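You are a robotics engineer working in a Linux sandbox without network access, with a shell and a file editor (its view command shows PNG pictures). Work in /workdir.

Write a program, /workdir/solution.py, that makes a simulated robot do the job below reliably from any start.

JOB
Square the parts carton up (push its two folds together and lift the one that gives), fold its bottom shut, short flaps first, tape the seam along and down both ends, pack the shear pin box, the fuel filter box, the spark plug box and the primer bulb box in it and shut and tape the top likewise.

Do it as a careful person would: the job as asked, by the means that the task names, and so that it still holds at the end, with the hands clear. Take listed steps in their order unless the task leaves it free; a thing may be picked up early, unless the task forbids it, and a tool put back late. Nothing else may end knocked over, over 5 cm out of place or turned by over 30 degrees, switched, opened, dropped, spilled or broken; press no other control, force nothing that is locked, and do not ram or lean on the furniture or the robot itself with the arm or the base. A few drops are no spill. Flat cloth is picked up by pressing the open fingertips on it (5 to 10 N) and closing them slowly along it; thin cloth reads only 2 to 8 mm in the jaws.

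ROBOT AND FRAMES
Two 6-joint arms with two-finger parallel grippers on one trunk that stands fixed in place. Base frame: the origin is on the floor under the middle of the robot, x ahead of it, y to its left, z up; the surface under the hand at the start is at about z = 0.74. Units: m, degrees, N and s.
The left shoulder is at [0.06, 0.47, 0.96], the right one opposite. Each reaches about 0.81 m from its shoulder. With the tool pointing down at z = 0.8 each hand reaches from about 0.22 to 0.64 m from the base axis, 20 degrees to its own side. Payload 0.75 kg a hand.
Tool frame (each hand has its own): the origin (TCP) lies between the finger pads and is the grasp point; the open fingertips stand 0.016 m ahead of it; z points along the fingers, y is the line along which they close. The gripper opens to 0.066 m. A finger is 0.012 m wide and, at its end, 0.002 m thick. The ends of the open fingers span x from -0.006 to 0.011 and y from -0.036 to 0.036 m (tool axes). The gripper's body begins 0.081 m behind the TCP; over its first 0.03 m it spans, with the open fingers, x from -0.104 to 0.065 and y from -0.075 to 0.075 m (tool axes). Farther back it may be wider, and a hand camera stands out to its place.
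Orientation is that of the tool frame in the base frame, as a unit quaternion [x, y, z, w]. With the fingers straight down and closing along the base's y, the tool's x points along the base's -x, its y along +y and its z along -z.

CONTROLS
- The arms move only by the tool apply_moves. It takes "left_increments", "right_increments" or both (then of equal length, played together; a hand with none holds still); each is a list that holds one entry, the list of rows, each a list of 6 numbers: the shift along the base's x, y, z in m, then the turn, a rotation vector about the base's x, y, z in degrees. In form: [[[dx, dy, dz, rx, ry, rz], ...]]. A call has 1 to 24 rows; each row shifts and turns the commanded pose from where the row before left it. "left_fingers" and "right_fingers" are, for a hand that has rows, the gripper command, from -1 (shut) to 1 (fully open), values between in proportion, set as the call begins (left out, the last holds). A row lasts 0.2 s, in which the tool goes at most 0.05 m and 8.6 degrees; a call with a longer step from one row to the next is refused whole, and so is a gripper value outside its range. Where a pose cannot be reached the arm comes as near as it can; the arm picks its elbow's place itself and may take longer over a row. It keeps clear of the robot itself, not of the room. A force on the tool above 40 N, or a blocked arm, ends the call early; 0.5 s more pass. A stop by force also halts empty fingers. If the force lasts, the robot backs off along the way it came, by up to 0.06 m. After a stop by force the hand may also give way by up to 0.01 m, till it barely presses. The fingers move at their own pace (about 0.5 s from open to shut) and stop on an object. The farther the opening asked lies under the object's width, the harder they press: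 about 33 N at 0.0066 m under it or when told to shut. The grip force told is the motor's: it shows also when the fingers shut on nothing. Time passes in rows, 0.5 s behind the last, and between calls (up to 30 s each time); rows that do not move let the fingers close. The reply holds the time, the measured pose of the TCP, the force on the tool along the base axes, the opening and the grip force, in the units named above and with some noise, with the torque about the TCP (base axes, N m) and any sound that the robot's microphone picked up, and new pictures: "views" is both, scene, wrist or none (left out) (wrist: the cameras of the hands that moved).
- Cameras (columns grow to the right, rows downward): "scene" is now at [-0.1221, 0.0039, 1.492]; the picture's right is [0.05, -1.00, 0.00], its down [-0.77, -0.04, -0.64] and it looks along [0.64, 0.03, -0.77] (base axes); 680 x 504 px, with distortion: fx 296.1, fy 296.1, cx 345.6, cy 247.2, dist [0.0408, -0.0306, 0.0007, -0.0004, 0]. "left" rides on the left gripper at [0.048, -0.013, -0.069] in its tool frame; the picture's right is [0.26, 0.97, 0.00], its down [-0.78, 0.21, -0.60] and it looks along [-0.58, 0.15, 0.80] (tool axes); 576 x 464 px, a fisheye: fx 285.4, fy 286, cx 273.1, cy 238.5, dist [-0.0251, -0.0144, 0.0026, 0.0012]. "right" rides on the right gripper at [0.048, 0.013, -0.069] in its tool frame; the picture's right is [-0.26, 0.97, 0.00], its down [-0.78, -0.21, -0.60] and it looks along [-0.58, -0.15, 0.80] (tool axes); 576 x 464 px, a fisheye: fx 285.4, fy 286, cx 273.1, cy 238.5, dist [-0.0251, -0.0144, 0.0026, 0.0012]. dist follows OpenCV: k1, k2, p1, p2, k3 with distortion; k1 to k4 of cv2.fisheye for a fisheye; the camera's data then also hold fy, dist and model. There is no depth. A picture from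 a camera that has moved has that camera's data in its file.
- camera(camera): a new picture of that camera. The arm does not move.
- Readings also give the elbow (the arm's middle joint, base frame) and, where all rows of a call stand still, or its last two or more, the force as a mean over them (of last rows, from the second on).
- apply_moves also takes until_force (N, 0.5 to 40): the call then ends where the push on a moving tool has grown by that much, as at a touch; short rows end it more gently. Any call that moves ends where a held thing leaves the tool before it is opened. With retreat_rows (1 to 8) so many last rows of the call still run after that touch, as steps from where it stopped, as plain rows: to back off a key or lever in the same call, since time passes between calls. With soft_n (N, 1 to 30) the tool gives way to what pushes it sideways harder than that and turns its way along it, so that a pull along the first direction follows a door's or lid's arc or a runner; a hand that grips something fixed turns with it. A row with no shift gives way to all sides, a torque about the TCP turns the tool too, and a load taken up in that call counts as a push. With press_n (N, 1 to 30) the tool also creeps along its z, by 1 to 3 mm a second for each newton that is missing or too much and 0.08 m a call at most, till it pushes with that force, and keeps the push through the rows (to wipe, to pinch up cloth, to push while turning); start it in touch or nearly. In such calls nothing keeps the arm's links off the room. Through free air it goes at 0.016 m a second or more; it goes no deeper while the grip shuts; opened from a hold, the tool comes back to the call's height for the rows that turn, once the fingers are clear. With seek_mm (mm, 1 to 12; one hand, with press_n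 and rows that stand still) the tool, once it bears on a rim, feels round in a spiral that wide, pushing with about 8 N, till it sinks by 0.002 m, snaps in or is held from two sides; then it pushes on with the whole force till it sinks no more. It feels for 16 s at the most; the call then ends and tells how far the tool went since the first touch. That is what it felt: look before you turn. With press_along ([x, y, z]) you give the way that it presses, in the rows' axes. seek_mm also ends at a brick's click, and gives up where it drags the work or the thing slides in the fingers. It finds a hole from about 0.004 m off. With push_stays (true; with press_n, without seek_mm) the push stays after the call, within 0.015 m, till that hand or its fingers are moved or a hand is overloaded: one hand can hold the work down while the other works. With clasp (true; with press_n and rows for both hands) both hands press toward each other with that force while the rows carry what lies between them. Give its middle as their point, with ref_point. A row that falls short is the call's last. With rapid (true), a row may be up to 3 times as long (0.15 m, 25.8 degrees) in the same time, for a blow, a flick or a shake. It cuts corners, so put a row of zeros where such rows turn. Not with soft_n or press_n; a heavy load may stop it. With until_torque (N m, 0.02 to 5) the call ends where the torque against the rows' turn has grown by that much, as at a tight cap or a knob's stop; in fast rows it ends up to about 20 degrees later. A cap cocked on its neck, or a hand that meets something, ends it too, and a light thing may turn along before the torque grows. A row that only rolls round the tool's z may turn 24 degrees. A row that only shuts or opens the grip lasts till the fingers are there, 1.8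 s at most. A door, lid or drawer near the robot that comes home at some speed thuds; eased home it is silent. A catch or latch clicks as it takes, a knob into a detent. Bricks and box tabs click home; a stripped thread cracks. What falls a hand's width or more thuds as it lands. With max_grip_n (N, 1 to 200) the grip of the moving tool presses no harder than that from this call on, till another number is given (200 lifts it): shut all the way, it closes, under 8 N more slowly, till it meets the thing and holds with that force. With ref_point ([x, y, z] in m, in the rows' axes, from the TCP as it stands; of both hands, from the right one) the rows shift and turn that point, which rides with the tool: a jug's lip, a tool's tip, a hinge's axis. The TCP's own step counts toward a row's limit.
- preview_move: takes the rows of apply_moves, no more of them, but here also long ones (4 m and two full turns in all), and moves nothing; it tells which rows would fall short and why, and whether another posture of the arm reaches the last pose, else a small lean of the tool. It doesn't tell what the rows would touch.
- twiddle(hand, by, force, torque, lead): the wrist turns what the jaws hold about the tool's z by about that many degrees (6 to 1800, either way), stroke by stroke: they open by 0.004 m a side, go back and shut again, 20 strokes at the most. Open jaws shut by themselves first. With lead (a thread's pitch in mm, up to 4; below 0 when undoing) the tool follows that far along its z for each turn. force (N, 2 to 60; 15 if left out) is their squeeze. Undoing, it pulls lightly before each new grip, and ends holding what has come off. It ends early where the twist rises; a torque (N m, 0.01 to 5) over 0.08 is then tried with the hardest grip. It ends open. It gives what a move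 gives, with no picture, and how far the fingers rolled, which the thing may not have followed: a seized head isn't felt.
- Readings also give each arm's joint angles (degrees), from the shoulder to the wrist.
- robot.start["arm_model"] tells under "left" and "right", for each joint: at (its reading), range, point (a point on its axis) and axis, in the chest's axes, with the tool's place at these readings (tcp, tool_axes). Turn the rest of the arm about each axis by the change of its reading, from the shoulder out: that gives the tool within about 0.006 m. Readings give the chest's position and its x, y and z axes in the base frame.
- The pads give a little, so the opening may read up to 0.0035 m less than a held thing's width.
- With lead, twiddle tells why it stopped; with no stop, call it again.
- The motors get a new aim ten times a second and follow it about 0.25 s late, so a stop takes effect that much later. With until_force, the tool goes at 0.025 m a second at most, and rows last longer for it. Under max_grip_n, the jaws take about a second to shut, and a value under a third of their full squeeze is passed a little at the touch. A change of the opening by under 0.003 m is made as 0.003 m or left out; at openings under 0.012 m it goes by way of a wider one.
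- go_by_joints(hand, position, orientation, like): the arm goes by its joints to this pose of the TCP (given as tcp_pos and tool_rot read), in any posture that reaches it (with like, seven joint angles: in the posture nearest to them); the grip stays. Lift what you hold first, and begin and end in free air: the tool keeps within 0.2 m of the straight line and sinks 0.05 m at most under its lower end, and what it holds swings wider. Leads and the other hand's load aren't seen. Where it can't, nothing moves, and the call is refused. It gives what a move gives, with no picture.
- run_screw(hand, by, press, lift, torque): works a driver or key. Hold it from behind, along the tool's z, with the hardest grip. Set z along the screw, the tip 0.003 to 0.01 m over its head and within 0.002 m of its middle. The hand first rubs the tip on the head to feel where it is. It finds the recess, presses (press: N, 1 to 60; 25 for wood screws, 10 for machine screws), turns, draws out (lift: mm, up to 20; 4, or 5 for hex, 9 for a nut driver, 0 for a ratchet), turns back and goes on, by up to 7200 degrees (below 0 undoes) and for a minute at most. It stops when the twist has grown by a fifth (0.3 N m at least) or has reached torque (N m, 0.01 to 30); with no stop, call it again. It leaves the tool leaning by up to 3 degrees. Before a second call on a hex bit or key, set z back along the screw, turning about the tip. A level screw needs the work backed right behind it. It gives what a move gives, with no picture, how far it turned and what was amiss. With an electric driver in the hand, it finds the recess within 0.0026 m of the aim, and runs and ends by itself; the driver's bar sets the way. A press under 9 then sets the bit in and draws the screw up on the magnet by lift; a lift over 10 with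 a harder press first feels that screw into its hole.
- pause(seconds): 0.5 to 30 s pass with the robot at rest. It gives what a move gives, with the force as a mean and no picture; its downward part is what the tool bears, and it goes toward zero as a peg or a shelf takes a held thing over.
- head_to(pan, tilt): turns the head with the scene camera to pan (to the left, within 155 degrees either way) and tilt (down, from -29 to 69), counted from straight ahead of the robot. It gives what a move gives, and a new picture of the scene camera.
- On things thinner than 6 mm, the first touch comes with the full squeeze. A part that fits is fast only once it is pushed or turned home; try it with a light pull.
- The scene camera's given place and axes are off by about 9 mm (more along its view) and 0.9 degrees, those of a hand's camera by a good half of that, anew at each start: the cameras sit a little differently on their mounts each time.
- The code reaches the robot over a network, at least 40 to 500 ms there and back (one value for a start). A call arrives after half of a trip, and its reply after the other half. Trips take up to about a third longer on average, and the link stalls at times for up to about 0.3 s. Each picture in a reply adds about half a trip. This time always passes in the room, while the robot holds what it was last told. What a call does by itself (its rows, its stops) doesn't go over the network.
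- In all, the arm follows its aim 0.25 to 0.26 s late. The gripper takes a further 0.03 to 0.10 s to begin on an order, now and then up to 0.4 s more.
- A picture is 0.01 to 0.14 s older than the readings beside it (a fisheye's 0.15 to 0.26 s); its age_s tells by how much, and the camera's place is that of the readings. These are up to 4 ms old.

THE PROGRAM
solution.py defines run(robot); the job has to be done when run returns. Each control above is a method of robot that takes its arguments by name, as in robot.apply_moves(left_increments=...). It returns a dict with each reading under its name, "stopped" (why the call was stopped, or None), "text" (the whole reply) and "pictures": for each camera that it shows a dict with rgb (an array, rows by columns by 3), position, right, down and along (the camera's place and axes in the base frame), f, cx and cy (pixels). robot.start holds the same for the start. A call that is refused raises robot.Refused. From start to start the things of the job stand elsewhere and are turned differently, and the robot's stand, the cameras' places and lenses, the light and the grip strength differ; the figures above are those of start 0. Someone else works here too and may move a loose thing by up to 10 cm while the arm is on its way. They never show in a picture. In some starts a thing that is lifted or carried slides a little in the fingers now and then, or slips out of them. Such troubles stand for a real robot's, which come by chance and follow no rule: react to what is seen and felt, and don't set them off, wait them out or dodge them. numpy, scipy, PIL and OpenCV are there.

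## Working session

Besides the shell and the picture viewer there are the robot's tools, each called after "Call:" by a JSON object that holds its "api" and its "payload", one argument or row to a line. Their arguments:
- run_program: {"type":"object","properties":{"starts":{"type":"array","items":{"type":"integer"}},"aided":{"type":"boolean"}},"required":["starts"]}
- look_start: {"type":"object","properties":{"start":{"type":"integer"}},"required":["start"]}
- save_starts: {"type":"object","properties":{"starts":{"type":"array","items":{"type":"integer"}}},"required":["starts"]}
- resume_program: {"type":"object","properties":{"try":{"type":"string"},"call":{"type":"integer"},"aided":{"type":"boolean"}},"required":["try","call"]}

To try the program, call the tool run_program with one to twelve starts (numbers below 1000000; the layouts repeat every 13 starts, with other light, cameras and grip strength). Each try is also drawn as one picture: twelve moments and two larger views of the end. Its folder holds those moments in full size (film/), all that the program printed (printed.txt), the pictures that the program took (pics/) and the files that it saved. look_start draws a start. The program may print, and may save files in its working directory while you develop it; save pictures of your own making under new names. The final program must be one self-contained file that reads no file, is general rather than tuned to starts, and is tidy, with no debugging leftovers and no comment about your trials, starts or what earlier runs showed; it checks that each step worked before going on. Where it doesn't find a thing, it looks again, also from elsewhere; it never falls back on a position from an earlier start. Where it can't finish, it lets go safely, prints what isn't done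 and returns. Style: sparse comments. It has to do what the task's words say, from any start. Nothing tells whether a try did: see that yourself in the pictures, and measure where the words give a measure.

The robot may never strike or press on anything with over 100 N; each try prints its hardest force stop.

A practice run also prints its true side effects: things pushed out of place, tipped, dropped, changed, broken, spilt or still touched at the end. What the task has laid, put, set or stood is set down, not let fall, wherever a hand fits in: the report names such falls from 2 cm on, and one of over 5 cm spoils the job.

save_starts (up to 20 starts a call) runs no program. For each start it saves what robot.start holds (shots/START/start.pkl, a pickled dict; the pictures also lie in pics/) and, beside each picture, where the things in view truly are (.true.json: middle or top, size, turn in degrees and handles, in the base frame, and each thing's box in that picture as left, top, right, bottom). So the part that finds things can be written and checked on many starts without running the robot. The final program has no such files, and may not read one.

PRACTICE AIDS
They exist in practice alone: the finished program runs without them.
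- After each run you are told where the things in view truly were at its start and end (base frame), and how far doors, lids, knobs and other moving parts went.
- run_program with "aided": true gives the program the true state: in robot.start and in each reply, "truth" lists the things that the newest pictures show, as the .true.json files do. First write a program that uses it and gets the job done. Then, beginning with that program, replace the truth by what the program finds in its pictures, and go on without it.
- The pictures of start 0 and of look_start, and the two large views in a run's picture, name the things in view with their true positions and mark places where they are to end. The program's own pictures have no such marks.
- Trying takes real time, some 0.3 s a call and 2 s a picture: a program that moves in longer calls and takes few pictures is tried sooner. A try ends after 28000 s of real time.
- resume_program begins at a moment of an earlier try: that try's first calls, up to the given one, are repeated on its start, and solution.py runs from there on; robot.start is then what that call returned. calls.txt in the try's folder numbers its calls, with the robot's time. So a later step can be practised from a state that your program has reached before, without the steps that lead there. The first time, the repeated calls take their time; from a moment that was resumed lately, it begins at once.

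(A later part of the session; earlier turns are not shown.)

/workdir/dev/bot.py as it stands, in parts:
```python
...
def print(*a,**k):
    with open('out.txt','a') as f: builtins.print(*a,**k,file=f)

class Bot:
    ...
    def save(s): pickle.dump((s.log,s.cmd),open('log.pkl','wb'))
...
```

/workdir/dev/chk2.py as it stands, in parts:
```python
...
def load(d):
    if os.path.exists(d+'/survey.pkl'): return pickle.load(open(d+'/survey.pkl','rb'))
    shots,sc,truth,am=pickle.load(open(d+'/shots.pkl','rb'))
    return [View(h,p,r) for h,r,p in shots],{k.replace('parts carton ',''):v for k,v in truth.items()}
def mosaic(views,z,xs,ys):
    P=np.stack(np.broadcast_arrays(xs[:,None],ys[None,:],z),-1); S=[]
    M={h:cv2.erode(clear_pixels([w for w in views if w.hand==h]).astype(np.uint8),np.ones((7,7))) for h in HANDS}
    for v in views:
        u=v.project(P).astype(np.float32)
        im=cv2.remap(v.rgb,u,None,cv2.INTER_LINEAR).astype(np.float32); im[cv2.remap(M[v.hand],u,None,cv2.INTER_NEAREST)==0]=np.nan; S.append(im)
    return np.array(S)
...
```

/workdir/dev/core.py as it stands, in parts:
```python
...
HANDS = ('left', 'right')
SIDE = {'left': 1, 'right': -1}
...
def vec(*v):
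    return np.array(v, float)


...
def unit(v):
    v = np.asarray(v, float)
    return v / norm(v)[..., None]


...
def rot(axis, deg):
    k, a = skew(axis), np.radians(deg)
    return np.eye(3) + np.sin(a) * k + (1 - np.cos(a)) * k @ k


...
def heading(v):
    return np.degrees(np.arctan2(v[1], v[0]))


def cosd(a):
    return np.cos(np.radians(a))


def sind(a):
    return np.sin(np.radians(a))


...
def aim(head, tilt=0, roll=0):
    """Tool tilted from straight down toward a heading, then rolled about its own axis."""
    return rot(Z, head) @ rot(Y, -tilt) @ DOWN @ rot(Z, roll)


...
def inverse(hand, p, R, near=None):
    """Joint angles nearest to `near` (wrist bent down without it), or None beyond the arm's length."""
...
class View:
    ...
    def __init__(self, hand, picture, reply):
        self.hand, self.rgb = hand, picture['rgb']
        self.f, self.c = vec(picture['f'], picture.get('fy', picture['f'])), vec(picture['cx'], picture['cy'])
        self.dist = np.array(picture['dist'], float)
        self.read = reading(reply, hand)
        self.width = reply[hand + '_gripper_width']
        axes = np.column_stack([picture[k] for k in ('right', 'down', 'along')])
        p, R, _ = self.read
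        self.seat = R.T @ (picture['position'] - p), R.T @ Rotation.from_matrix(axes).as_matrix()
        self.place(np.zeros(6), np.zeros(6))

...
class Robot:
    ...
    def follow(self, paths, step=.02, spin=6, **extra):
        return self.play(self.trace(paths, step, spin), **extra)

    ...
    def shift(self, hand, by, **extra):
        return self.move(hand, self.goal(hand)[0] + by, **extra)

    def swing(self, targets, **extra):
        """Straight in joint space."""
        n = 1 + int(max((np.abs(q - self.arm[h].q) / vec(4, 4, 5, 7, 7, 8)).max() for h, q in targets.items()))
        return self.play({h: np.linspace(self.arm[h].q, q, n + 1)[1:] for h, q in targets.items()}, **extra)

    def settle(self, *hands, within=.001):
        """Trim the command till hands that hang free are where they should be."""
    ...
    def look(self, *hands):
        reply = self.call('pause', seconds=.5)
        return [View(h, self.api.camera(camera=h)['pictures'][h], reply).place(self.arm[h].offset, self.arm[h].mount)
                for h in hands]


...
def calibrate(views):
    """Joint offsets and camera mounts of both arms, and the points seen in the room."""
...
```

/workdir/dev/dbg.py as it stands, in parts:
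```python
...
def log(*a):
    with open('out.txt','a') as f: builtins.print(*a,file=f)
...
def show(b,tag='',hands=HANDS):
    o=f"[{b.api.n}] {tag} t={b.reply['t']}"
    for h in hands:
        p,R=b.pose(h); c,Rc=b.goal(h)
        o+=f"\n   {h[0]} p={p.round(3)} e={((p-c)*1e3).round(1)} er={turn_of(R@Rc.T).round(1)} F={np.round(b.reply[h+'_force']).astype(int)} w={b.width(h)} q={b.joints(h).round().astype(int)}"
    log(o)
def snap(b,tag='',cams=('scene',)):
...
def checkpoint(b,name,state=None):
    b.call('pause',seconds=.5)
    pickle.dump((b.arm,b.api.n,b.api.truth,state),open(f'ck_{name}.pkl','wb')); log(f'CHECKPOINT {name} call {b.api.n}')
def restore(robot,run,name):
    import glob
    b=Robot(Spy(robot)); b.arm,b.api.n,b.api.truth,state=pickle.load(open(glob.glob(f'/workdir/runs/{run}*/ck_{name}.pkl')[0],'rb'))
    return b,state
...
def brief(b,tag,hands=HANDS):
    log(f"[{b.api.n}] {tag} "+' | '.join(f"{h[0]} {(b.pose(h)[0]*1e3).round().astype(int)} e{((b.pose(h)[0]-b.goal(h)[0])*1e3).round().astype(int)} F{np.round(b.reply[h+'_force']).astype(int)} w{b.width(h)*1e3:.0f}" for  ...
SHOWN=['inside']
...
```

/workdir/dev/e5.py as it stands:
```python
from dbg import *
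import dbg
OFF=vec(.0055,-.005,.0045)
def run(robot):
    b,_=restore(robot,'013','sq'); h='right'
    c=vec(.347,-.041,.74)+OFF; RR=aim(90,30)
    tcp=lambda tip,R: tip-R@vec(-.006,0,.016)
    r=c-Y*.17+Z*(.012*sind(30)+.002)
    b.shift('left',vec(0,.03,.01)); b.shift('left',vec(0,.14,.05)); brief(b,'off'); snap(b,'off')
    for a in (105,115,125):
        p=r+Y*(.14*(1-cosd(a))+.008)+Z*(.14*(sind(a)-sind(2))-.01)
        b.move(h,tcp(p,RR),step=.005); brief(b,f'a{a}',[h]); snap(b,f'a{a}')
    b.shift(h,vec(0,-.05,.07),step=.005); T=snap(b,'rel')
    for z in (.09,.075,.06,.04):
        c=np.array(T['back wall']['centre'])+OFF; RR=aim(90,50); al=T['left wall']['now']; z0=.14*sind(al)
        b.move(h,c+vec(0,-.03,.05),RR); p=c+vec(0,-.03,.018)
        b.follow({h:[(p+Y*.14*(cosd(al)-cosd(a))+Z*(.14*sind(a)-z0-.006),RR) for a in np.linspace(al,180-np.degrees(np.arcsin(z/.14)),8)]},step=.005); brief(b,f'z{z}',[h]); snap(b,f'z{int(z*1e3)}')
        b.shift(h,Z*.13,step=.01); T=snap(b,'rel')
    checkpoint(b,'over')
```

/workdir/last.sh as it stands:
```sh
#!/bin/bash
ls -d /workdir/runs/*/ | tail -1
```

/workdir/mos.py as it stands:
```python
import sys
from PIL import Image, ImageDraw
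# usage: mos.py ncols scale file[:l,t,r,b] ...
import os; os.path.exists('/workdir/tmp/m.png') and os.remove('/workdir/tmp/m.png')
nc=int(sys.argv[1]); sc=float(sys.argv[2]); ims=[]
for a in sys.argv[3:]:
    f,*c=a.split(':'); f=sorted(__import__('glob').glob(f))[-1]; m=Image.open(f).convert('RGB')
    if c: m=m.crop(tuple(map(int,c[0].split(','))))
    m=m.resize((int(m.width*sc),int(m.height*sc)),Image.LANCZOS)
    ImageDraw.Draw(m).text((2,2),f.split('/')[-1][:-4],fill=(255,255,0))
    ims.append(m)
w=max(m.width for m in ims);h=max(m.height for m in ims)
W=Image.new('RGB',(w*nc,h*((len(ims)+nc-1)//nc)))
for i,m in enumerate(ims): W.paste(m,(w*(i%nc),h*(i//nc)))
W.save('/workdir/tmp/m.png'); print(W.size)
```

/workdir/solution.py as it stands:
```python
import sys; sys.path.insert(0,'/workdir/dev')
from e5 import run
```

View /workdir/tmp/m.png

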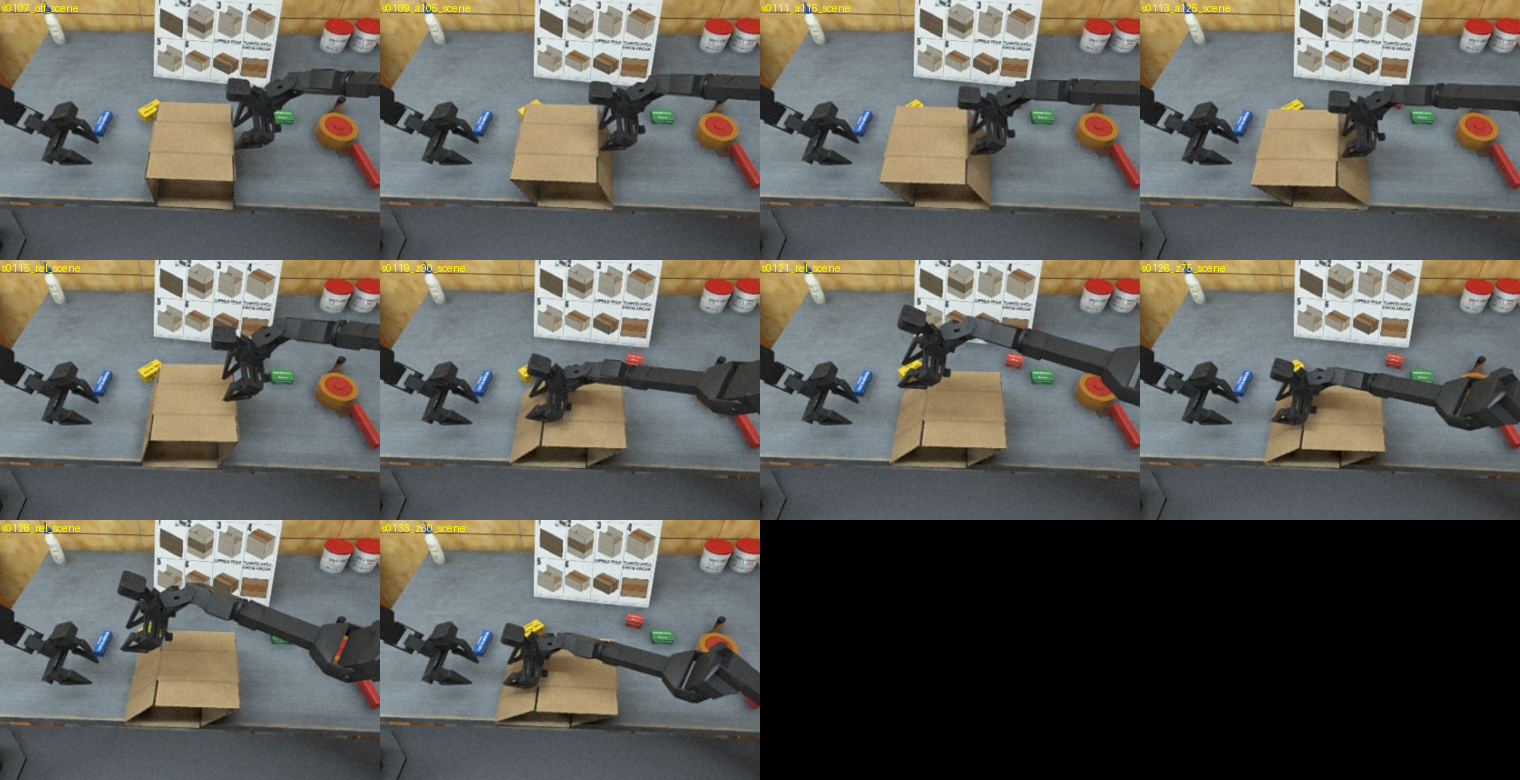

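```bash
cd /workdir
cd dev && cat > t1.py <<'E'
from chk2 import *
import warnings; warnings.simplefilter('ignore')
views,T=load('../runs/009_start0'); cal,pts=calibrate(views)
xs=np.arange(.85,-.1,-.002); ys=np.arange(.7,-.7,-.002)
from PIL import Image
ims=[np.nan_to_num(np.nanmedian(mosaic(views,z,xs,ys),0)).astype(np.uint8) for z in (.745,.80,.83,.88)]
Image.fromarray(np.vstack([np.hstack(ims[:2]),np.hstack(ims[2:])])).save('../tmp/m.png')
m=(pts[:,0]<.25)&(abs(pts[:,1])<.6)&(pts[:,0]>-.3)&(pts[:,2]>.6); print(pts[m].round(3)[:40])
E
python3 t1.py
```

```text
[[ 0.087 -0.408  0.847]]
```

View /workdir/tmp/m.png

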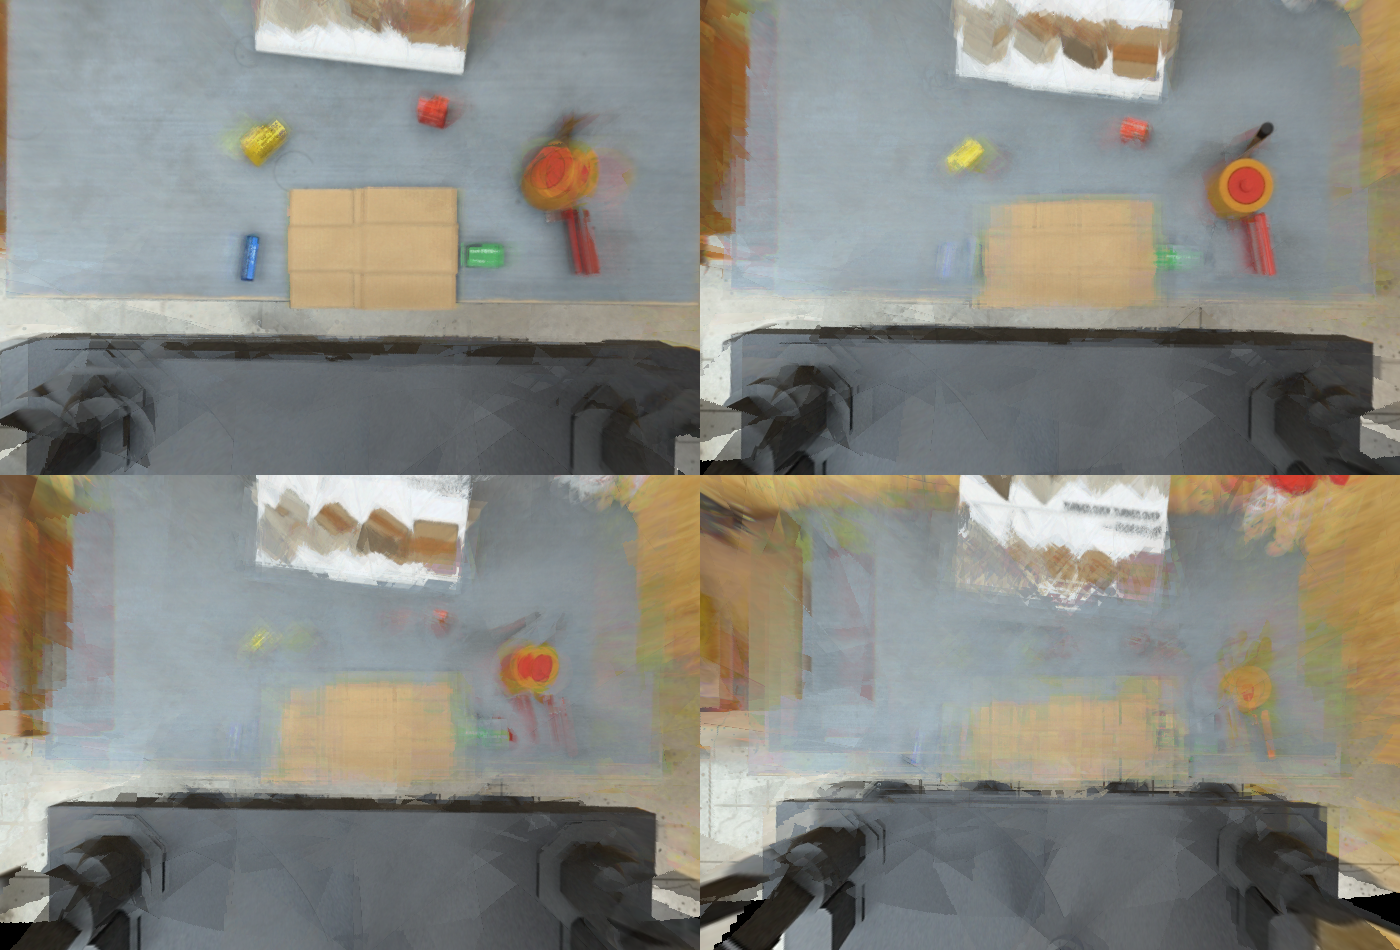

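```bash
cd /workdir; cd dev && cat > t2.py <<'E'
from dbg import *
from PIL import Image
xs=np.arange(.85,.15,-.004); ys=np.arange(.75,-.75,-.004); P=np.stack(np.broadcast_arrays(xs[:,None],ys[None,:],.745),-1)
ims=[]
for S in range(13):
    s=pickle.load(open(f'../shots/{16 if S==3 and 0 else S}/start.pkl','rb')); p=s['pictures']['scene']
    R=np.array([p[k] for k in('right','down','along')]); c=(P-p['position'])@R.T
    K=np.array([[p['f'],0,p['cx']],[0,p.get('fy',p['f']),p['cy']],[0,0,1.]])
    u=cv2.projectPoints(c.reshape(-1,3),np.zeros(3),np.zeros(3),K,np.array(p.get('dist',[0]*5),float))[0].reshape(*P.shape[:2],2).astype(np.float32)
    im=cv2.remap(p['rgb'],u,None,cv2.INTER_LINEAR)
    px=lambda x,y:(int((.75-y)/.004),int((.85-x)/.004))
    T={}
    for cam in('scene','left','right'):
        T.update({t['name']:t for t in json.load(open(f'../shots/{S}/pics/000_{cam}.true.json'))['things']})
    for n,t in T.items():
        if 'size' in t and 'centre' in t:
            q=[np.array(t['centre'])+rot(Z,t['yaw'])@(vec(a,b,0)*t['size'])/2 for a,b in((1,1),(1,-1),(-1,-1),(-1,1))]
            cv2.polylines(im,[np.array([px(*a[:2]) for a in q])],True,(255,0,255),1)
    for x in(.3,.4,.5,.6):
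        for y in(-.4,-.2,0,.2,.4): cv2.circle(im,px(x,y),1,(0,255,0),-1)
    cv2.putText(im,str(S),(4,16),0,.6,(255,255,0),2); ims.append(im)
ims+=[ims[0]*0]*3
Image.fromarray(np.vstack([np.hstack(ims[i:i+4]) for i in range(0,16,4)])).save('../tmp/m.png')
E
python3 t2.py
```

```text
(no output)
```

View /workdir/tmp/m.png

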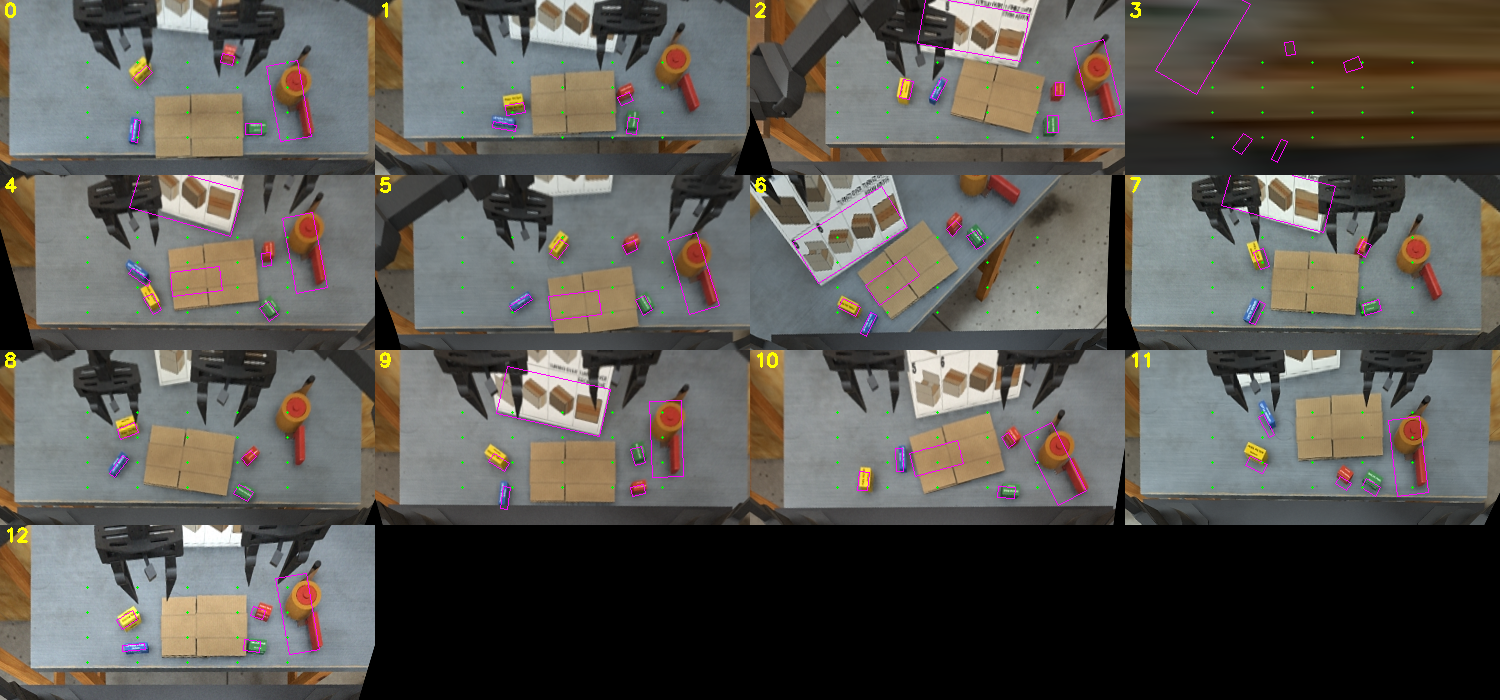

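```bash
cd /workdir && cat >> dev/dbg.py <<'E'
OFF=vec(.0055,-.005,.0045); TABLE=.7445
def ctruth(b,tag='c',cams=('scene',)):
    """centre, long axis a, tube axis n (toward bottom), alpha; from the newest truth"""
    T=snap(b,tag,cams); g=lambda n,k='centre': np.array(T[n][k])
    n=np.array(next(T[w+' wall']['axis'] for w in('left','back','right') if w+' wall' in T)); n=unit(n)
    al=next((T[w+' wall']['now'] if w!='back' else 180-T[w+' wall']['now']) for w in('left','back','right') if w+' wall' in T)
    P={}
    for w,off in(('left',.044),('right',.044),('back',.048),('front',.048)):
        for e,s in(('bottom',1),('top',-1)):
            if f'{w} {e} flap' in T: P[w]=g(f'{w} {e} flap','pivot')-s*off*n
        if w+' wall' in T: P[w]=g(w+' wall')
    if 'left' in P and 'right' in P: c=(P['left']+P['right'])/2; a=unit(P['right']-P['left'])
    else:
        c=(P['front']+P['back'])/2; a=unit(P['right']-c) if 'right' in P else unit(c-P['left'])
    log('      carton',(c*1e3).round().astype(int),'a',a.round(2),'n',n.round(2),'al',al)
    return c+OFF,a,n,al
E
cat > dev/e6.py <<'E'
from dbg import *
import dbg
dbg.SHOWN[:]=[]
EDGE=vec(-.006,0,.016)
def at(tip,R,pt=EDGE): return tip-R@pt,R
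def square(b,c,e):
    hd=heading(e); RL,RR=aim(hd,45),aim(hd+180,30)
    A=c-.17*e; l=A+Z*(.012*sind(45)+.0025); r=c+.17*e+Z*(.012*sind(30)+.002); B=A+.2*e+Z*.004
    two=lambda gap,up:{'left':[at(l-gap*e+Z*up,RL)],'right':[at(r+gap*e+Z*up,RR)]}
    b.swing({h:inverse(h,*p[0]) for h,p in two(.02,.08).items()},fingers={h:1 for h in HANDS})
    b.follow(two(.012,.005)); b.settle(*HANDS); b.follow(two(.004,0),step=.005,hold=0); b.follow(two(-.011,0),step=.005); brief(b,'push')
    arc=lambda a,rho: at(B+rho*(cosd(a)*e+sind(a)*Z),RR)
    for aa in ((5,10,15,20),(25,30,40),(50,60,70,80,90,95)):
        b.follow({'right':[arc(a,.128) for a in aa]},step=.005); brief(b,f'a{aa[-1]}'); snap(b,f'a{aa[-1]}')
    b.follow({'left':[at(l-.03*e+Z*.02,RL),at(l-.15*e+Z*.07,RL)]},hold=0)
    b.follow({'right':[arc(a,.128) for a in range(100,146,5)]},step=.007); brief(b,'over'); snap(b,'over')
    b.follow({'right':[arc(a,.128+(145-a)*.0002) for a in range(140,70,-5)]},step=.01); b.shift('right',e*.04+Z*.02)
def tip(b,c,axis,half,box,grab,R0,angle,to):
    """clasp at c+grab along axis (pointing to the left hand), turn by angle, set down at to"""
    def poses(t,gap,up=0):
        Q=rot(axis,angle*t); m=c+(to-c)*t; m[2]=TABLE+np.abs(Q[2]@box).sum()+up
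        return {h:[at(m+Q@(grab+SIDE[h]*(half+gap)*axis),Q@R0[h])] for h in HANDS}
    cat=lambda ps:{h:[p[h][0] for p in ps] for h in HANDS}
    b.swing({h:inverse(h,p[0][0]+Z*.04,p[0][1]) for h,p in poses(0,.05).items()},fingers={h:.6 for h in HANDS})
    b.follow(poses(0,.012)); b.settle(*HANDS); b.follow(poses(0,-.01),step=.004); show(b,'clasp'); snap(b,'clasp')
    b.follow(cat([poses(t,-.01,.015) for t in np.linspace(0,.5,6)]),step=.01,spin=4); brief(b,'half'); snap(b,'half')
    b.follow(cat([poses(t,-.01,.015) for t in np.linspace(.6,1,5)]),step=.01,spin=4); show(b,'up'); ctruth(b,'up')
    b.follow(poses(1,-.01,-.001),step=.004); brief(b,'down'); b.follow(poses(1,.01),step=.004,hold=0); b.follow(poses(1,.05))
def run(robot):
    b,_=restore(robot,'013','clear')
    square(b,vec(.347,-.041,.74)+OFF,rot(Z,.7)@-Y)
    c,a,n,al=ctruth(b,'sq'); checkpoint(b,'sq')
    ax=-a; hd=heading(ax); R0={'left':aim(hd+180,68),'right':aim(hd,68)}
    tip(b,c,ax,.104,np.column_stack([n*.119,Z*.074]),Z*.025,R0,90,vec(.40,-.02,0))
    ctruth(b,'upright'); checkpoint(b,'upright')
E
sed -i 's/from e[0-9a-z]* import/from e6 import/' solution.py
cat > sc.sh <<'E'
#!/bin/bash
# newest run: log and all scene snaps
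cd /workdir; D=$(./last.sh); cut -c1-220 ${D}out.txt; python3 mos.py ${1:-4} ${2:-1} $(for f in ${D}s0*scene.png; do echo $f:${3:-150,100,530,370}; done) >/dev/null
E
chmod +x sc.sh
```

```text
(no output)
```

Call:
{"api": "resume_program", "payload": {
  "try": "013_start0",
  "call": 77,
  "aided": true
}}

```text
start 0: the program ran to its end; ended at 197 s after 38 calls; force stops 0; side effects: none; picture: runs/020_start0/film.png
truly, at the start (base frame, m): shear pin box middle [0.334, -0.263, 0.752], turned -90.0 degrees; parts carton inside top [0.304, 0.028, 0.813], turned -89.0 degrees; fuel filter box middle [0.548, 0.179, 0.758], turned 134.0 degrees; spark plug box middle [0.325, 0.206, 0.753], turned 172.0 degrees; primer bulb box middle [0.612, -0.16, 0.756], turned -104.0 degrees; parts carton back wall middle [0.348, -0.111, 0.751], turned to 178.0 degrees (shut 90.0, open 0.0); parts carton back bottom flap middle [0.264, -0.112, 0.751], turned to 0.0 degrees (shut 90.0, open 0.0); parts carton back top flap middle [0.431, -0.11, 0.751], turned to 0.0 degrees (shut 90.0, open 0.0); parts carton left wall middle [0.346, 0.059, 0.748], turned to 2.0 degrees (shut 90.0, open 0.0); parts carton left bottom flap middle [0.266, 0.058, 0.748], turned to 0.0 degrees (shut 90.0, open 0.0); parts carton front bottom flap middle [0.262, 0.028, 0.742], turned to 0.0 degrees (shut 90.0, open 0.0); parts carton front top flap middle [0.43, 0.03, 0.742], turned to 0.0 degrees (shut 90.0, open 0.0); parts carton left top flap middle [0.426, 0.06, 0.748], turned to 0.0 degrees (shut 90.0, open 0.0); red tape gun middle [0.445, -0.406, 0.769], turned 10.0 degrees
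truly, at the end (base frame, m): parts carton middle [0.345, 0.084, 0.742], turned -85.0 degrees; shear pin box middle [0.547, -0.242, 0.752], turned -90.0 degrees; fuel filter box middle [0.548, 0.179, 0.758], turned 134.0 degrees; spark plug box middle [0.496, 0.326, 0.753], turned 172.0 degrees; primer bulb box middle [0.612, -0.16, 0.756], turned -104.0 degrees; parts carton left top flap middle [0.419, 0.153, 0.803], turned to 0.0 degrees (shut 90.0, open 0.0); parts carton left wall middle [0.34, 0.146, 0.803], turned to 56.1 degrees (shut 90.0, open 0.0); parts carton front top flap middle [0.429, 0.091, 0.742], turned to 0.1 degrees (shut 90.0, open 0.0); parts carton back top flap middle [0.436, 0.014, 0.862], turned to 0.1 degrees (shut 90.0, open 0.0); parts carton right top flap middle [0.437, -0.048, 0.801], turned to 1.3 degrees (shut 90.0, open 0.0); parts carton back wall middle [0.352, 0.006, 0.862], turned to 123.9 degrees (shut 90.0, open 0.0); parts carton right wall middle [0.358, -0.056, 0.801], turned to 56.1 degrees (shut 90.0, open 0.0); parts carton left bottom flap middle [0.26, 0.139, 0.803], turned to 0.0 degrees (shut 90.0, open 0.0); parts carton right bottom flap middle [0.278, -0.063, 0.801], turned to -0.0 degrees (shut 90.0, open 0.0); parts carton front bottom flap middle [0.262, 0.077, 0.742], turned to 0.4 degrees (shut 90.0, open 0.0); parts carton back bottom flap middle [0.269, -0.001, 0.862], turned to 0.0 degrees (shut 90.0, open 0.0)
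truly, parts that move: parts carton back wall turns from 90 (shut) to 0 (open) degrees: 178 at the start, 45 to 178 on the way, 123.9 at the end; parts carton back bottom flap turns from 90 (shut) to 0 (open) degrees: 0 at the start, 0 to 0 on the way, 0 at the end; parts carton back top flap turns from 90 (shut) to 0 (open) degrees: 0 at the start, 0 to 0.1 on the way, 0.1 at the end; parts carton left wall turns from 90 (shut) to 0 (open) degrees: 2 at the start, 2 to 135 on the way, 56.1 at the end; parts carton left bottom flap turns from 90 (shut) to 0 (open) degrees: 0 at the start, 0 to 0 on the way, 0 at the end; parts carton front bottom flap turns from 90 (shut) to 0 (open) degrees: 0 at the start, 0 to 0.4 on the way, 0.4 at the end; parts carton front top flap turns from 90 (shut) to 0 (open) degrees: 0 at the start, 0 to 0.1 on the way, 0.1 at the end; parts carton left top flap turns from 90 (shut) to 0 (open) degrees: 0 at the start, 0 to 0 on the way, 0 at the end
```

```bash
/workdir/sc.sh
```

```text
[84] push l [354 137 762] e[4 8 0] F[ 0 11  6] w66 | r [ 355 -221  762] e[ 1 -3 -2] F[ 1 -4  1] w66
[85] a20 l [353 135 762] e[3 7 0] F[-2 12  5] w66 | r [ 358 -219  798] e[  4 -10  -5] F[  3 -12  -2] w66
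   [86] a20 bw=178 lw=2 rw=2
[87] a40 l [353 136 762] e[3 7 0] F[ 0 12  6] w66 | r [ 360 -194  843] e[ 5 -7  1] F[ -2 -12   4] w66
   [88] a40 bw=142 lw=38 rw=38
[90] a95 l [351 133 762] e[0 5 0] F[-1  6  1] w66 | r [359 -74 898] e[ 6  4 11] F[4 2 9] w66
   [91] a95 bw=83 lw=97 rw=97
[93] over l [349 288 834] e[ 0 -1  1] F[ 5 -2 -5] w66 | r [357  20 847] e[ 5  5 14] F[ 0 -3  8] w66
   [94] over bw=45 lw=135 rw=135
   [98] sq bw=96 lw=84 rw=84
      carton [346  50 813] a [ 0.02 -1.   -0.  ] n [-1.   -0.02  0.  ] al 84.1
CHECKPOINT sq call 99
[105] clasp t=180.6
   l p=[0.347 0.158 0.842] e=[-1.8  1.6 -2.1] er=[ 0.2  0.7 -0.1] F=[-4  1  1] w=0.0528 q=[  24   29  129  105   60 -156]
   r p=[ 0.357 -0.067  0.843] e=[ 2.8 -1.5 -0.9] er=[-0.   0.  -0.6] F=[ 1 -2 -2] w=0.053 q=[  36   34  115  109   53 -149]
   [106] clasp bw=111 lw=69 rw=69
[107] half l [391 125 913] e[ 0  0 -2] F[-2  3 -2] w53 | r [398 -98 913] e[2 0 0] F[-2  0  0] w53
   [108] half bw=115 lw=65 rtf=2 rw=65
[109] up t=189.9
   l p=[0.423 0.092 0.879] e=[ 0.2  0.2 -0.4] er=[0.  0.5 0. ] F=[-2  1 -1] w=0.0528 q=[ 24  51  87  93  88 -47]
   r p=[ 0.43  -0.132  0.88 ] e=[ 2.2 -1.7  2.2] er=[ 0.6  0.  -0.7] F=[-1 -1 -1] w=0.0528 q=[ 19  52  86  87  93 -48]
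   [110] up bw=134 lw=46 rtf=1 rw=46
      carton [352  21 794] a [ 0.08 -1.   -0.01] n [-1.   -0.08  0.  ] al 46.3
[111] down l [422  91 863] e[-1 -1  0] F[-3  0  0] w53 | r [ 431 -131  864] e[ 3 -1  2] F[-6 -2  1] w53
   [114] upright bw=124 lw=56 rtf=1 rw=56
      carton [349  45 802] a [ 0.09 -1.   -0.01] n [-1.   -0.09  0.  ] al 56.1
CHECKPOINT upright call 115
```

View /workdir/tmp/m.png

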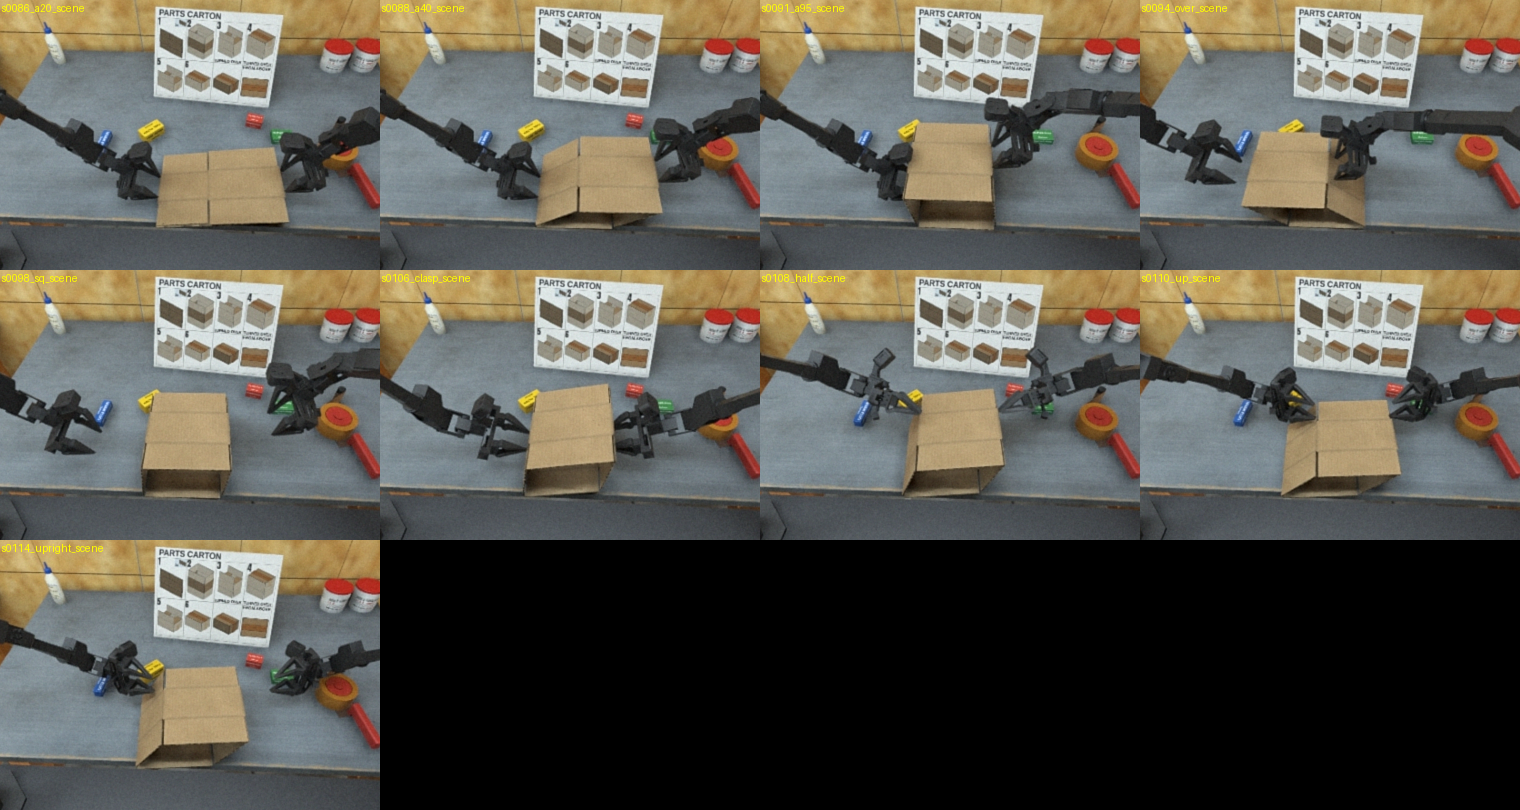

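```bash
cd /workdir && cat > dev/e7.py <<'E'
from e6 import *
def run(robot):
    b,_=restore(robot,'020','sq'); 
    c,a,n,al=ctruth(b,'c',('scene','left','right')); brief(b,'x')
    for k,v in b.api.truth.items():
        if 'wall' in k: log(k,v['centre'],v['pivot'])
    vs=b.look(*HANDS); pickle.dump(vs,open('vs.pkl','wb'))
E
sed -i 's/from e[0-9a-z]* import/from e7 import/' solution.py; sed -n 95,110p runs/020_start0/calls.txt | cut -c1-150
```

```text
95 164.3 s apply_moves
96 166.1 s apply_moves
97 167.8 s apply_moves
98 167.9 s camera
99 169.4 s pause
100 172.4 s apply_moves
101 174.0 s apply_moves
102 175.5 s apply_moves
103 176.9 s apply_moves
104 178.3 s apply_moves
105 180.6 s apply_moves
106 180.7 s camera
107 185.4 s apply_moves
108 185.6 s camera
109 189.9 s apply_moves
110 190.0 s camera
```

Call:
{"api": "resume_program", "payload": {
  "try": "020_start0",
  "call": 105,
  "aided": true
}}

```text
start 0: the program ran to its end; ended at 183 s after 6 calls; force stops 0; side effects: parcel right is still touched; parcel left is still touched; picture: runs/021_start0/film.png
truly, at the start (base frame, m): shear pin box middle [0.334, -0.263, 0.752], turned -90.0 degrees; parts carton inside top [0.304, 0.028, 0.813], turned -89.0 degrees; fuel filter box middle [0.548, 0.179, 0.758], turned 134.0 degrees; spark plug box middle [0.325, 0.206, 0.753], turned 172.0 degrees; primer bulb box middle [0.612, -0.16, 0.756], turned -104.0 degrees; parts carton back wall middle [0.348, -0.111, 0.751], turned to 178.0 degrees (shut 90.0, open 0.0); parts carton back bottom flap middle [0.264, -0.112, 0.751], turned to 0.0 degrees (shut 90.0, open 0.0); parts carton back top flap middle [0.431, -0.11, 0.751], turned to 0.0 degrees (shut 90.0, open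 0.0); parts carton left wall middle [0.346, 0.059, 0.748], turned to 2.0 degrees (shut 90.0, open 0.0); parts carton left bottom flap middle [0.266, 0.058, 0.748], turned to 0.0 degrees (shut 90.0, open 0.0); parts carton front bottom flap middle [0.262, 0.028, 0.742], turned to 0.0 degrees (shut 90.0, open 0.0); parts carton front top flap middle [0.43, 0.03, 0.742], turned to 0.0 degrees (shut 90.0, open 0.0); parts carton left top flap middle [0.426, 0.06, 0.748], turned to 0.0 degrees (shut 90.0, open 0.0); red tape gun middle [0.445, -0.406, 0.769], turned 10.0 degrees
truly, at the end (base frame, m): parts carton middle [0.346, 0.061, 0.761], turned -88.0 degrees; shear pin box middle [0.547, -0.242, 0.752], turned -90.0 degrees; fuel filter box middle [0.548, 0.179, 0.758], turned 134.0 degrees; primer bulb box middle [0.612, -0.16, 0.756], turned -104.0 degrees; parts carton right wall middle [0.35, -0.051, 0.851], turned to 68.6 degrees (shut 90.0, open 0.0); parts carton left wall middle [0.344, 0.149, 0.813], turned to 68.6 degrees (shut 90.0, open 0.0); parts carton right top flap middle [0.429, -0.049, 0.851], turned to -0.0 degrees (shut 90.0, open 0.0); parts carton left bottom flap middle [0.264, 0.146, 0.813], turned to 0.0 degrees (shut 90.0, open 0.0); parts carton right bottom flap middle [0.27, -0.053, 0.851], turned to -0.0 degrees (shut 90.0, open 0.0); parts carton left top flap middle [0.424, 0.151, 0.813], turned to 0.0 degrees (shut 90.0, open 0.0); parts carton back wall middle [0.347, 0.037, 0.903], turned to 111.4 degrees (shut 90.0, open 0.0); parts carton back top flap middle [0.431, 0.039, 0.903], turned to 0.0 degrees (shut 90.0, open 0.0); parts carton back bottom flap middle [0.263, 0.035, 0.903], turned to 0.0 degrees (shut 90.0, open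 0.0); parts carton front bottom flap middle [0.263, 0.058, 0.761], turned to 0.3 degrees (shut 90.0, open 0.0); parts carton front top flap middle [0.43, 0.063, 0.761], turned to 0.0 degrees (shut 90.0, open 0.0); red tape gun middle [0.445, -0.406, 0.769], turned 10.0 degrees
truly, parts that move: parts carton back wall turns from 90 (shut) to 0 (open) degrees: 178 at the start, 45 to 178 on the way, 111.4 at the end; parts carton back bottom flap turns from 90 (shut) to 0 (open) degrees: 0 at the start, 0 to 0 on the way, 0 at the end; parts carton back top flap turns from 90 (shut) to 0 (open) degrees: 0 at the start, 0 to 0 on the way, 0 at the end; parts carton left wall turns from 90 (shut) to 0 (open) degrees: 2 at the start, 2 to 135 on the way, 68.6 at the end; parts carton left bottom flap turns from 90 (shut) to 0 (open) degrees: 0 at the start, 0 to 0 on the way, 0 at the end; parts carton front bottom flap turns from 90 (shut) to 0 (open) degrees: 0 at the start, 0 to 0.3 on the way, 0.3 at the end; parts carton front top flap turns from 90 (shut) to 0 (open) degrees: 0 at the start, 0 to 0 on the way, 0 at the end; parts carton left top flap turns from 90 (shut) to 0 (open) degrees: 0 at the start, 0 to 0 on the way, 0 at the end
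```

```bash
cd /workdir; D=$(./last.sh); cat ${D}out.txt; python3 mos.py 2 1.3 ${D}s0*left.png ${D}s0*right.png
```

```text
   [102] c bw=111 lw=69 rw=69
      carton [347  49 832] a [ 0.03 -0.98  0.19] n [-1.   -0.03  0.  ] al 68.8
[102] x l [348 158 842] e[  -1 -131   10] F[-4  2  1] w53 | r [357 -67 842] e[  4  99 -74] F[ 1 -2 -2] w53
back wall [0.347, 0.037, 0.903] [0.35, -0.061, 0.92]
left wall [0.344, 0.149, 0.813] [0.344, 0.135, 0.881]
right wall [0.35, -0.051, 0.851] [0.349, -0.037, 0.782]
(1496, 603)
```

View /workdir/tmp/m.png

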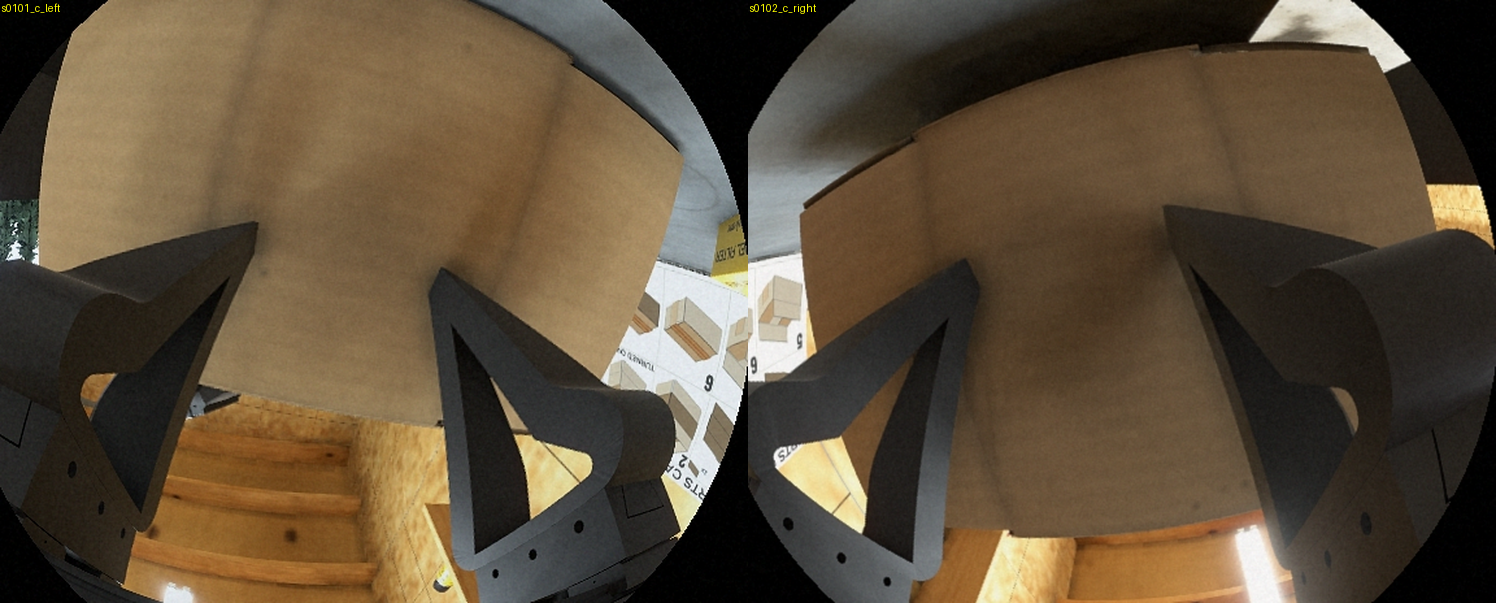

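```bash
cd /workdir && cat > dev/e7.py <<'E'
from e6 import *
def run(robot):
    b,_=restore(robot,'020','sq'); 
    c,a,n,al=ctruth(b,'c'); ax=-a; hd=heading(ax); R0={'left':aim(hd+180,68),'right':aim(hd,68)}
    P=lambda gap,up=0:{h:[at(c+Z*(.025+up)+SIDE[h]*(.104+gap)*ax,R0[h])] for h in HANDS}
    b.swing({h:inverse(h,*p[0]) for h,p in P(.05,.04).items()},fingers={h:.6 for h in HANDS}); ctruth(b,'swing')
    b.follow(P(.012)); b.settle(*HANDS); ctruth(b,'near')
    for g in (.004,.001,-.002,-.005,-.008):
        b.follow(P(g),step=.002); brief(b,f'g{g}'); ctruth(b,f'g{int(g*1e3)}')
E
```

```text
(no output)
```

Call:
{"api": "resume_program", "payload": {
  "try": "020_start0",
  "call": 99,
  "aided": true
}}

```text
start 0: the program ran to its end; ended at 189 s after 18 calls; force stops 0; side effects: parcel right is still touched; parcel left is still touched; picture: runs/022_start0/film.png
truly, at the start (base frame, m): shear pin box middle [0.334, -0.263, 0.752], turned -90.0 degrees; parts carton inside top [0.304, 0.028, 0.813], turned -89.0 degrees; fuel filter box middle [0.548, 0.179, 0.758], turned 134.0 degrees; spark plug box middle [0.325, 0.206, 0.753], turned 172.0 degrees; primer bulb box middle [0.612, -0.16, 0.756], turned -104.0 degrees; parts carton back wall middle [0.348, -0.111, 0.751], turned to 178.0 degrees (shut 90.0, open 0.0); parts carton back bottom flap middle [0.264, -0.112, 0.751], turned to 0.0 degrees (shut 90.0, open 0.0); parts carton back top flap middle [0.431, -0.11, 0.751], turned to 0.0 degrees (shut 90.0, open 0.0); parts carton left wall middle [0.346, 0.059, 0.748], turned to 2.0 degrees (shut 90.0, open 0.0); parts carton left bottom flap middle [0.266, 0.058, 0.748], turned to 0.0 degrees (shut 90.0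, open 0.0); parts carton front bottom flap middle [0.262, 0.028, 0.742], turned to 0.0 degrees (shut 90.0, open 0.0); parts carton front top flap middle [0.43, 0.03, 0.742], turned to 0.0 degrees (shut 90.0, open 0.0); parts carton left top flap middle [0.426, 0.06, 0.748], turned to 0.0 degrees (shut 90.0, open 0.0); red tape gun middle [0.445, -0.406, 0.769], turned 10.0 degrees
truly, at the end (base frame, m): parts carton middle [0.347, 0.06, 0.754], turned -88.0 degrees; shear pin box middle [0.547, -0.242, 0.752], turned -90.0 degrees; fuel filter box middle [0.548, 0.179, 0.758], turned 134.0 degrees; spark plug box middle [0.496, 0.326, 0.753], turned 172.0 degrees; primer bulb box middle [0.612, -0.16, 0.756], turned -104.0 degrees; parts carton right wall middle [0.351, -0.052, 0.838], turned to 73.7 degrees (shut 90.0, open 0.0); parts carton left wall middle [0.344, 0.15, 0.813], turned to 73.7 degrees (shut 90.0, open 0.0); parts carton right bottom flap middle [0.271, -0.054, 0.838], turned to -0.0 degrees (shut 90.0, open 0.0); parts carton left bottom flap middle [0.264, 0.147, 0.813], turned to 0.0 degrees (shut 90.0, open 0.0); parts carton right top flap middle [0.431, -0.049, 0.838], turned to -0.0 degrees (shut 90.0, open 0.0); parts carton left top flap middle [0.424, 0.153, 0.813], turned to 0.0 degrees (shut 90.0, open 0.0); parts carton back wall middle [0.348, 0.039, 0.896], turned to 106.3 degrees (shut 90.0, open 0.0); parts carton back bottom flap middle [0.264, 0.036, 0.896], turned to 0.0 degrees (shut 90.0, open 0.0); parts carton back top flap middle [0.432, 0.041, 0.896], turned to 0.0 degrees (shut 90.0, open 0.0); parts carton front bottom flap middle [0.263, 0.057, 0.755], turned to 0.3 degrees (shut 90.0, open 0.0); parts carton front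 top flap middle [0.431, 0.063, 0.755], turned to 0.0 degrees (shut 90.0, open 0.0)
truly, parts that move: parts carton back wall turns from 90 (shut) to 0 (open) degrees: 178 at the start, 45 to 178 on the way, 106.3 at the end; parts carton back bottom flap turns from 90 (shut) to 0 (open) degrees: 0 at the start, 0 to 0 on the way, 0 at the end; parts carton back top flap turns from 90 (shut) to 0 (open) degrees: 0 at the start, 0 to 0 on the way, 0 at the end; parts carton left wall turns from 90 (shut) to 0 (open) degrees: 2 at the start, 2 to 135 on the way, 73.7 at the end; parts carton left bottom flap turns from 90 (shut) to 0 (open) degrees: 0 at the start, 0 to 0 on the way, 0 at the end; parts carton front bottom flap turns from 90 (shut) to 0 (open) degrees: 0 at the start, 0 to 0.3 on the way, 0.3 at the end; parts carton front top flap turns from 90 (shut) to 0 (open) degrees: 0 at the start, 0 to 0 on the way, 0 at the end; parts carton left top flap turns from 90 (shut) to 0 (open) degrees: 0 at the start, 0 to 0 on the way, 0 at the end
```

```bash
/workdir/sc.sh
```

```text
   [100] c bw=96 lw=84 rw=84
      carton [346  50 813] a [ 0.02 -1.   -0.  ] n [-1.   -0.02  0.  ] al 84.1
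   [102] swing bw=96 lw=84 rw=84
      carton [346  50 813] a [ 0.02 -1.   -0.  ] n [-1.   -0.02  0.  ] al 84.1
   [107] near bw=96 lw=84 rw=84
      carton [346  50 813] a [ 0.02 -1.   -0.  ] n [-1.   -0.02  0.  ] al 84.1
[108] g0.004 l [348 171 843] e[-1  0 -1] F[-3  1  0] w53 | r [355 -80 843] e[0 0 0] F[-3 -1 -1] w53
   [109] g4 bw=96 lw=84 rw=84
      carton [346  50 813] a [ 0.02 -1.   -0.  ] n [-1.   -0.02  0.  ] al 84.1
[110] g0.001 l [346 168 842] e[-3  1 -2] F[-4  2 -3] w53 | r [355 -77 843] e[ 0 -1  0] F[ 2  2 -2] w53
   [111] g1 bw=96 lw=84 rw=84
      carton [346  50 813] a [ 0.02 -1.   -0.  ] n [-1.   -0.02  0.  ] al 84.1
[112] g-0.002 l [348 165 843] e[-1  0 -1] F[-1  0  0] w53 | r [354 -73 842] e[-1  0 -1] F[-2 -2 -1] w53
   [113] g-2 bw=96 lw=84 rw=84
      carton [346  50 813] a [ 0.02 -1.   -0.  ] n [-1.   -0.02  0.  ] al 84.1
[114] g-0.005 l [349 163 840] e[-1  2 -4] F[ 2  1 -4] w53 | r [356 -72 841] e[ 1 -2 -2] F[ 2  0 -2] w53
   [115] g-5 bw=96 lw=84 rw=84
      carton [348  50 813] a [ 0.03 -1.    0.  ] n [-1.   -0.03  0.  ] al 83.8
[116] g-0.008 l [348 160 840] e[-1  2 -3] F[-1  3 -2] w53 | r [355 -70 841] e[ 0 -2 -2] F[ 0 -2  0] w53
   [117] g-8 bw=106 lw=74 rw=74
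      carton [348  49 825] a [ 0.03 -0.99  0.12] n [-1.   -0.03  0.  ] al 73.7
```

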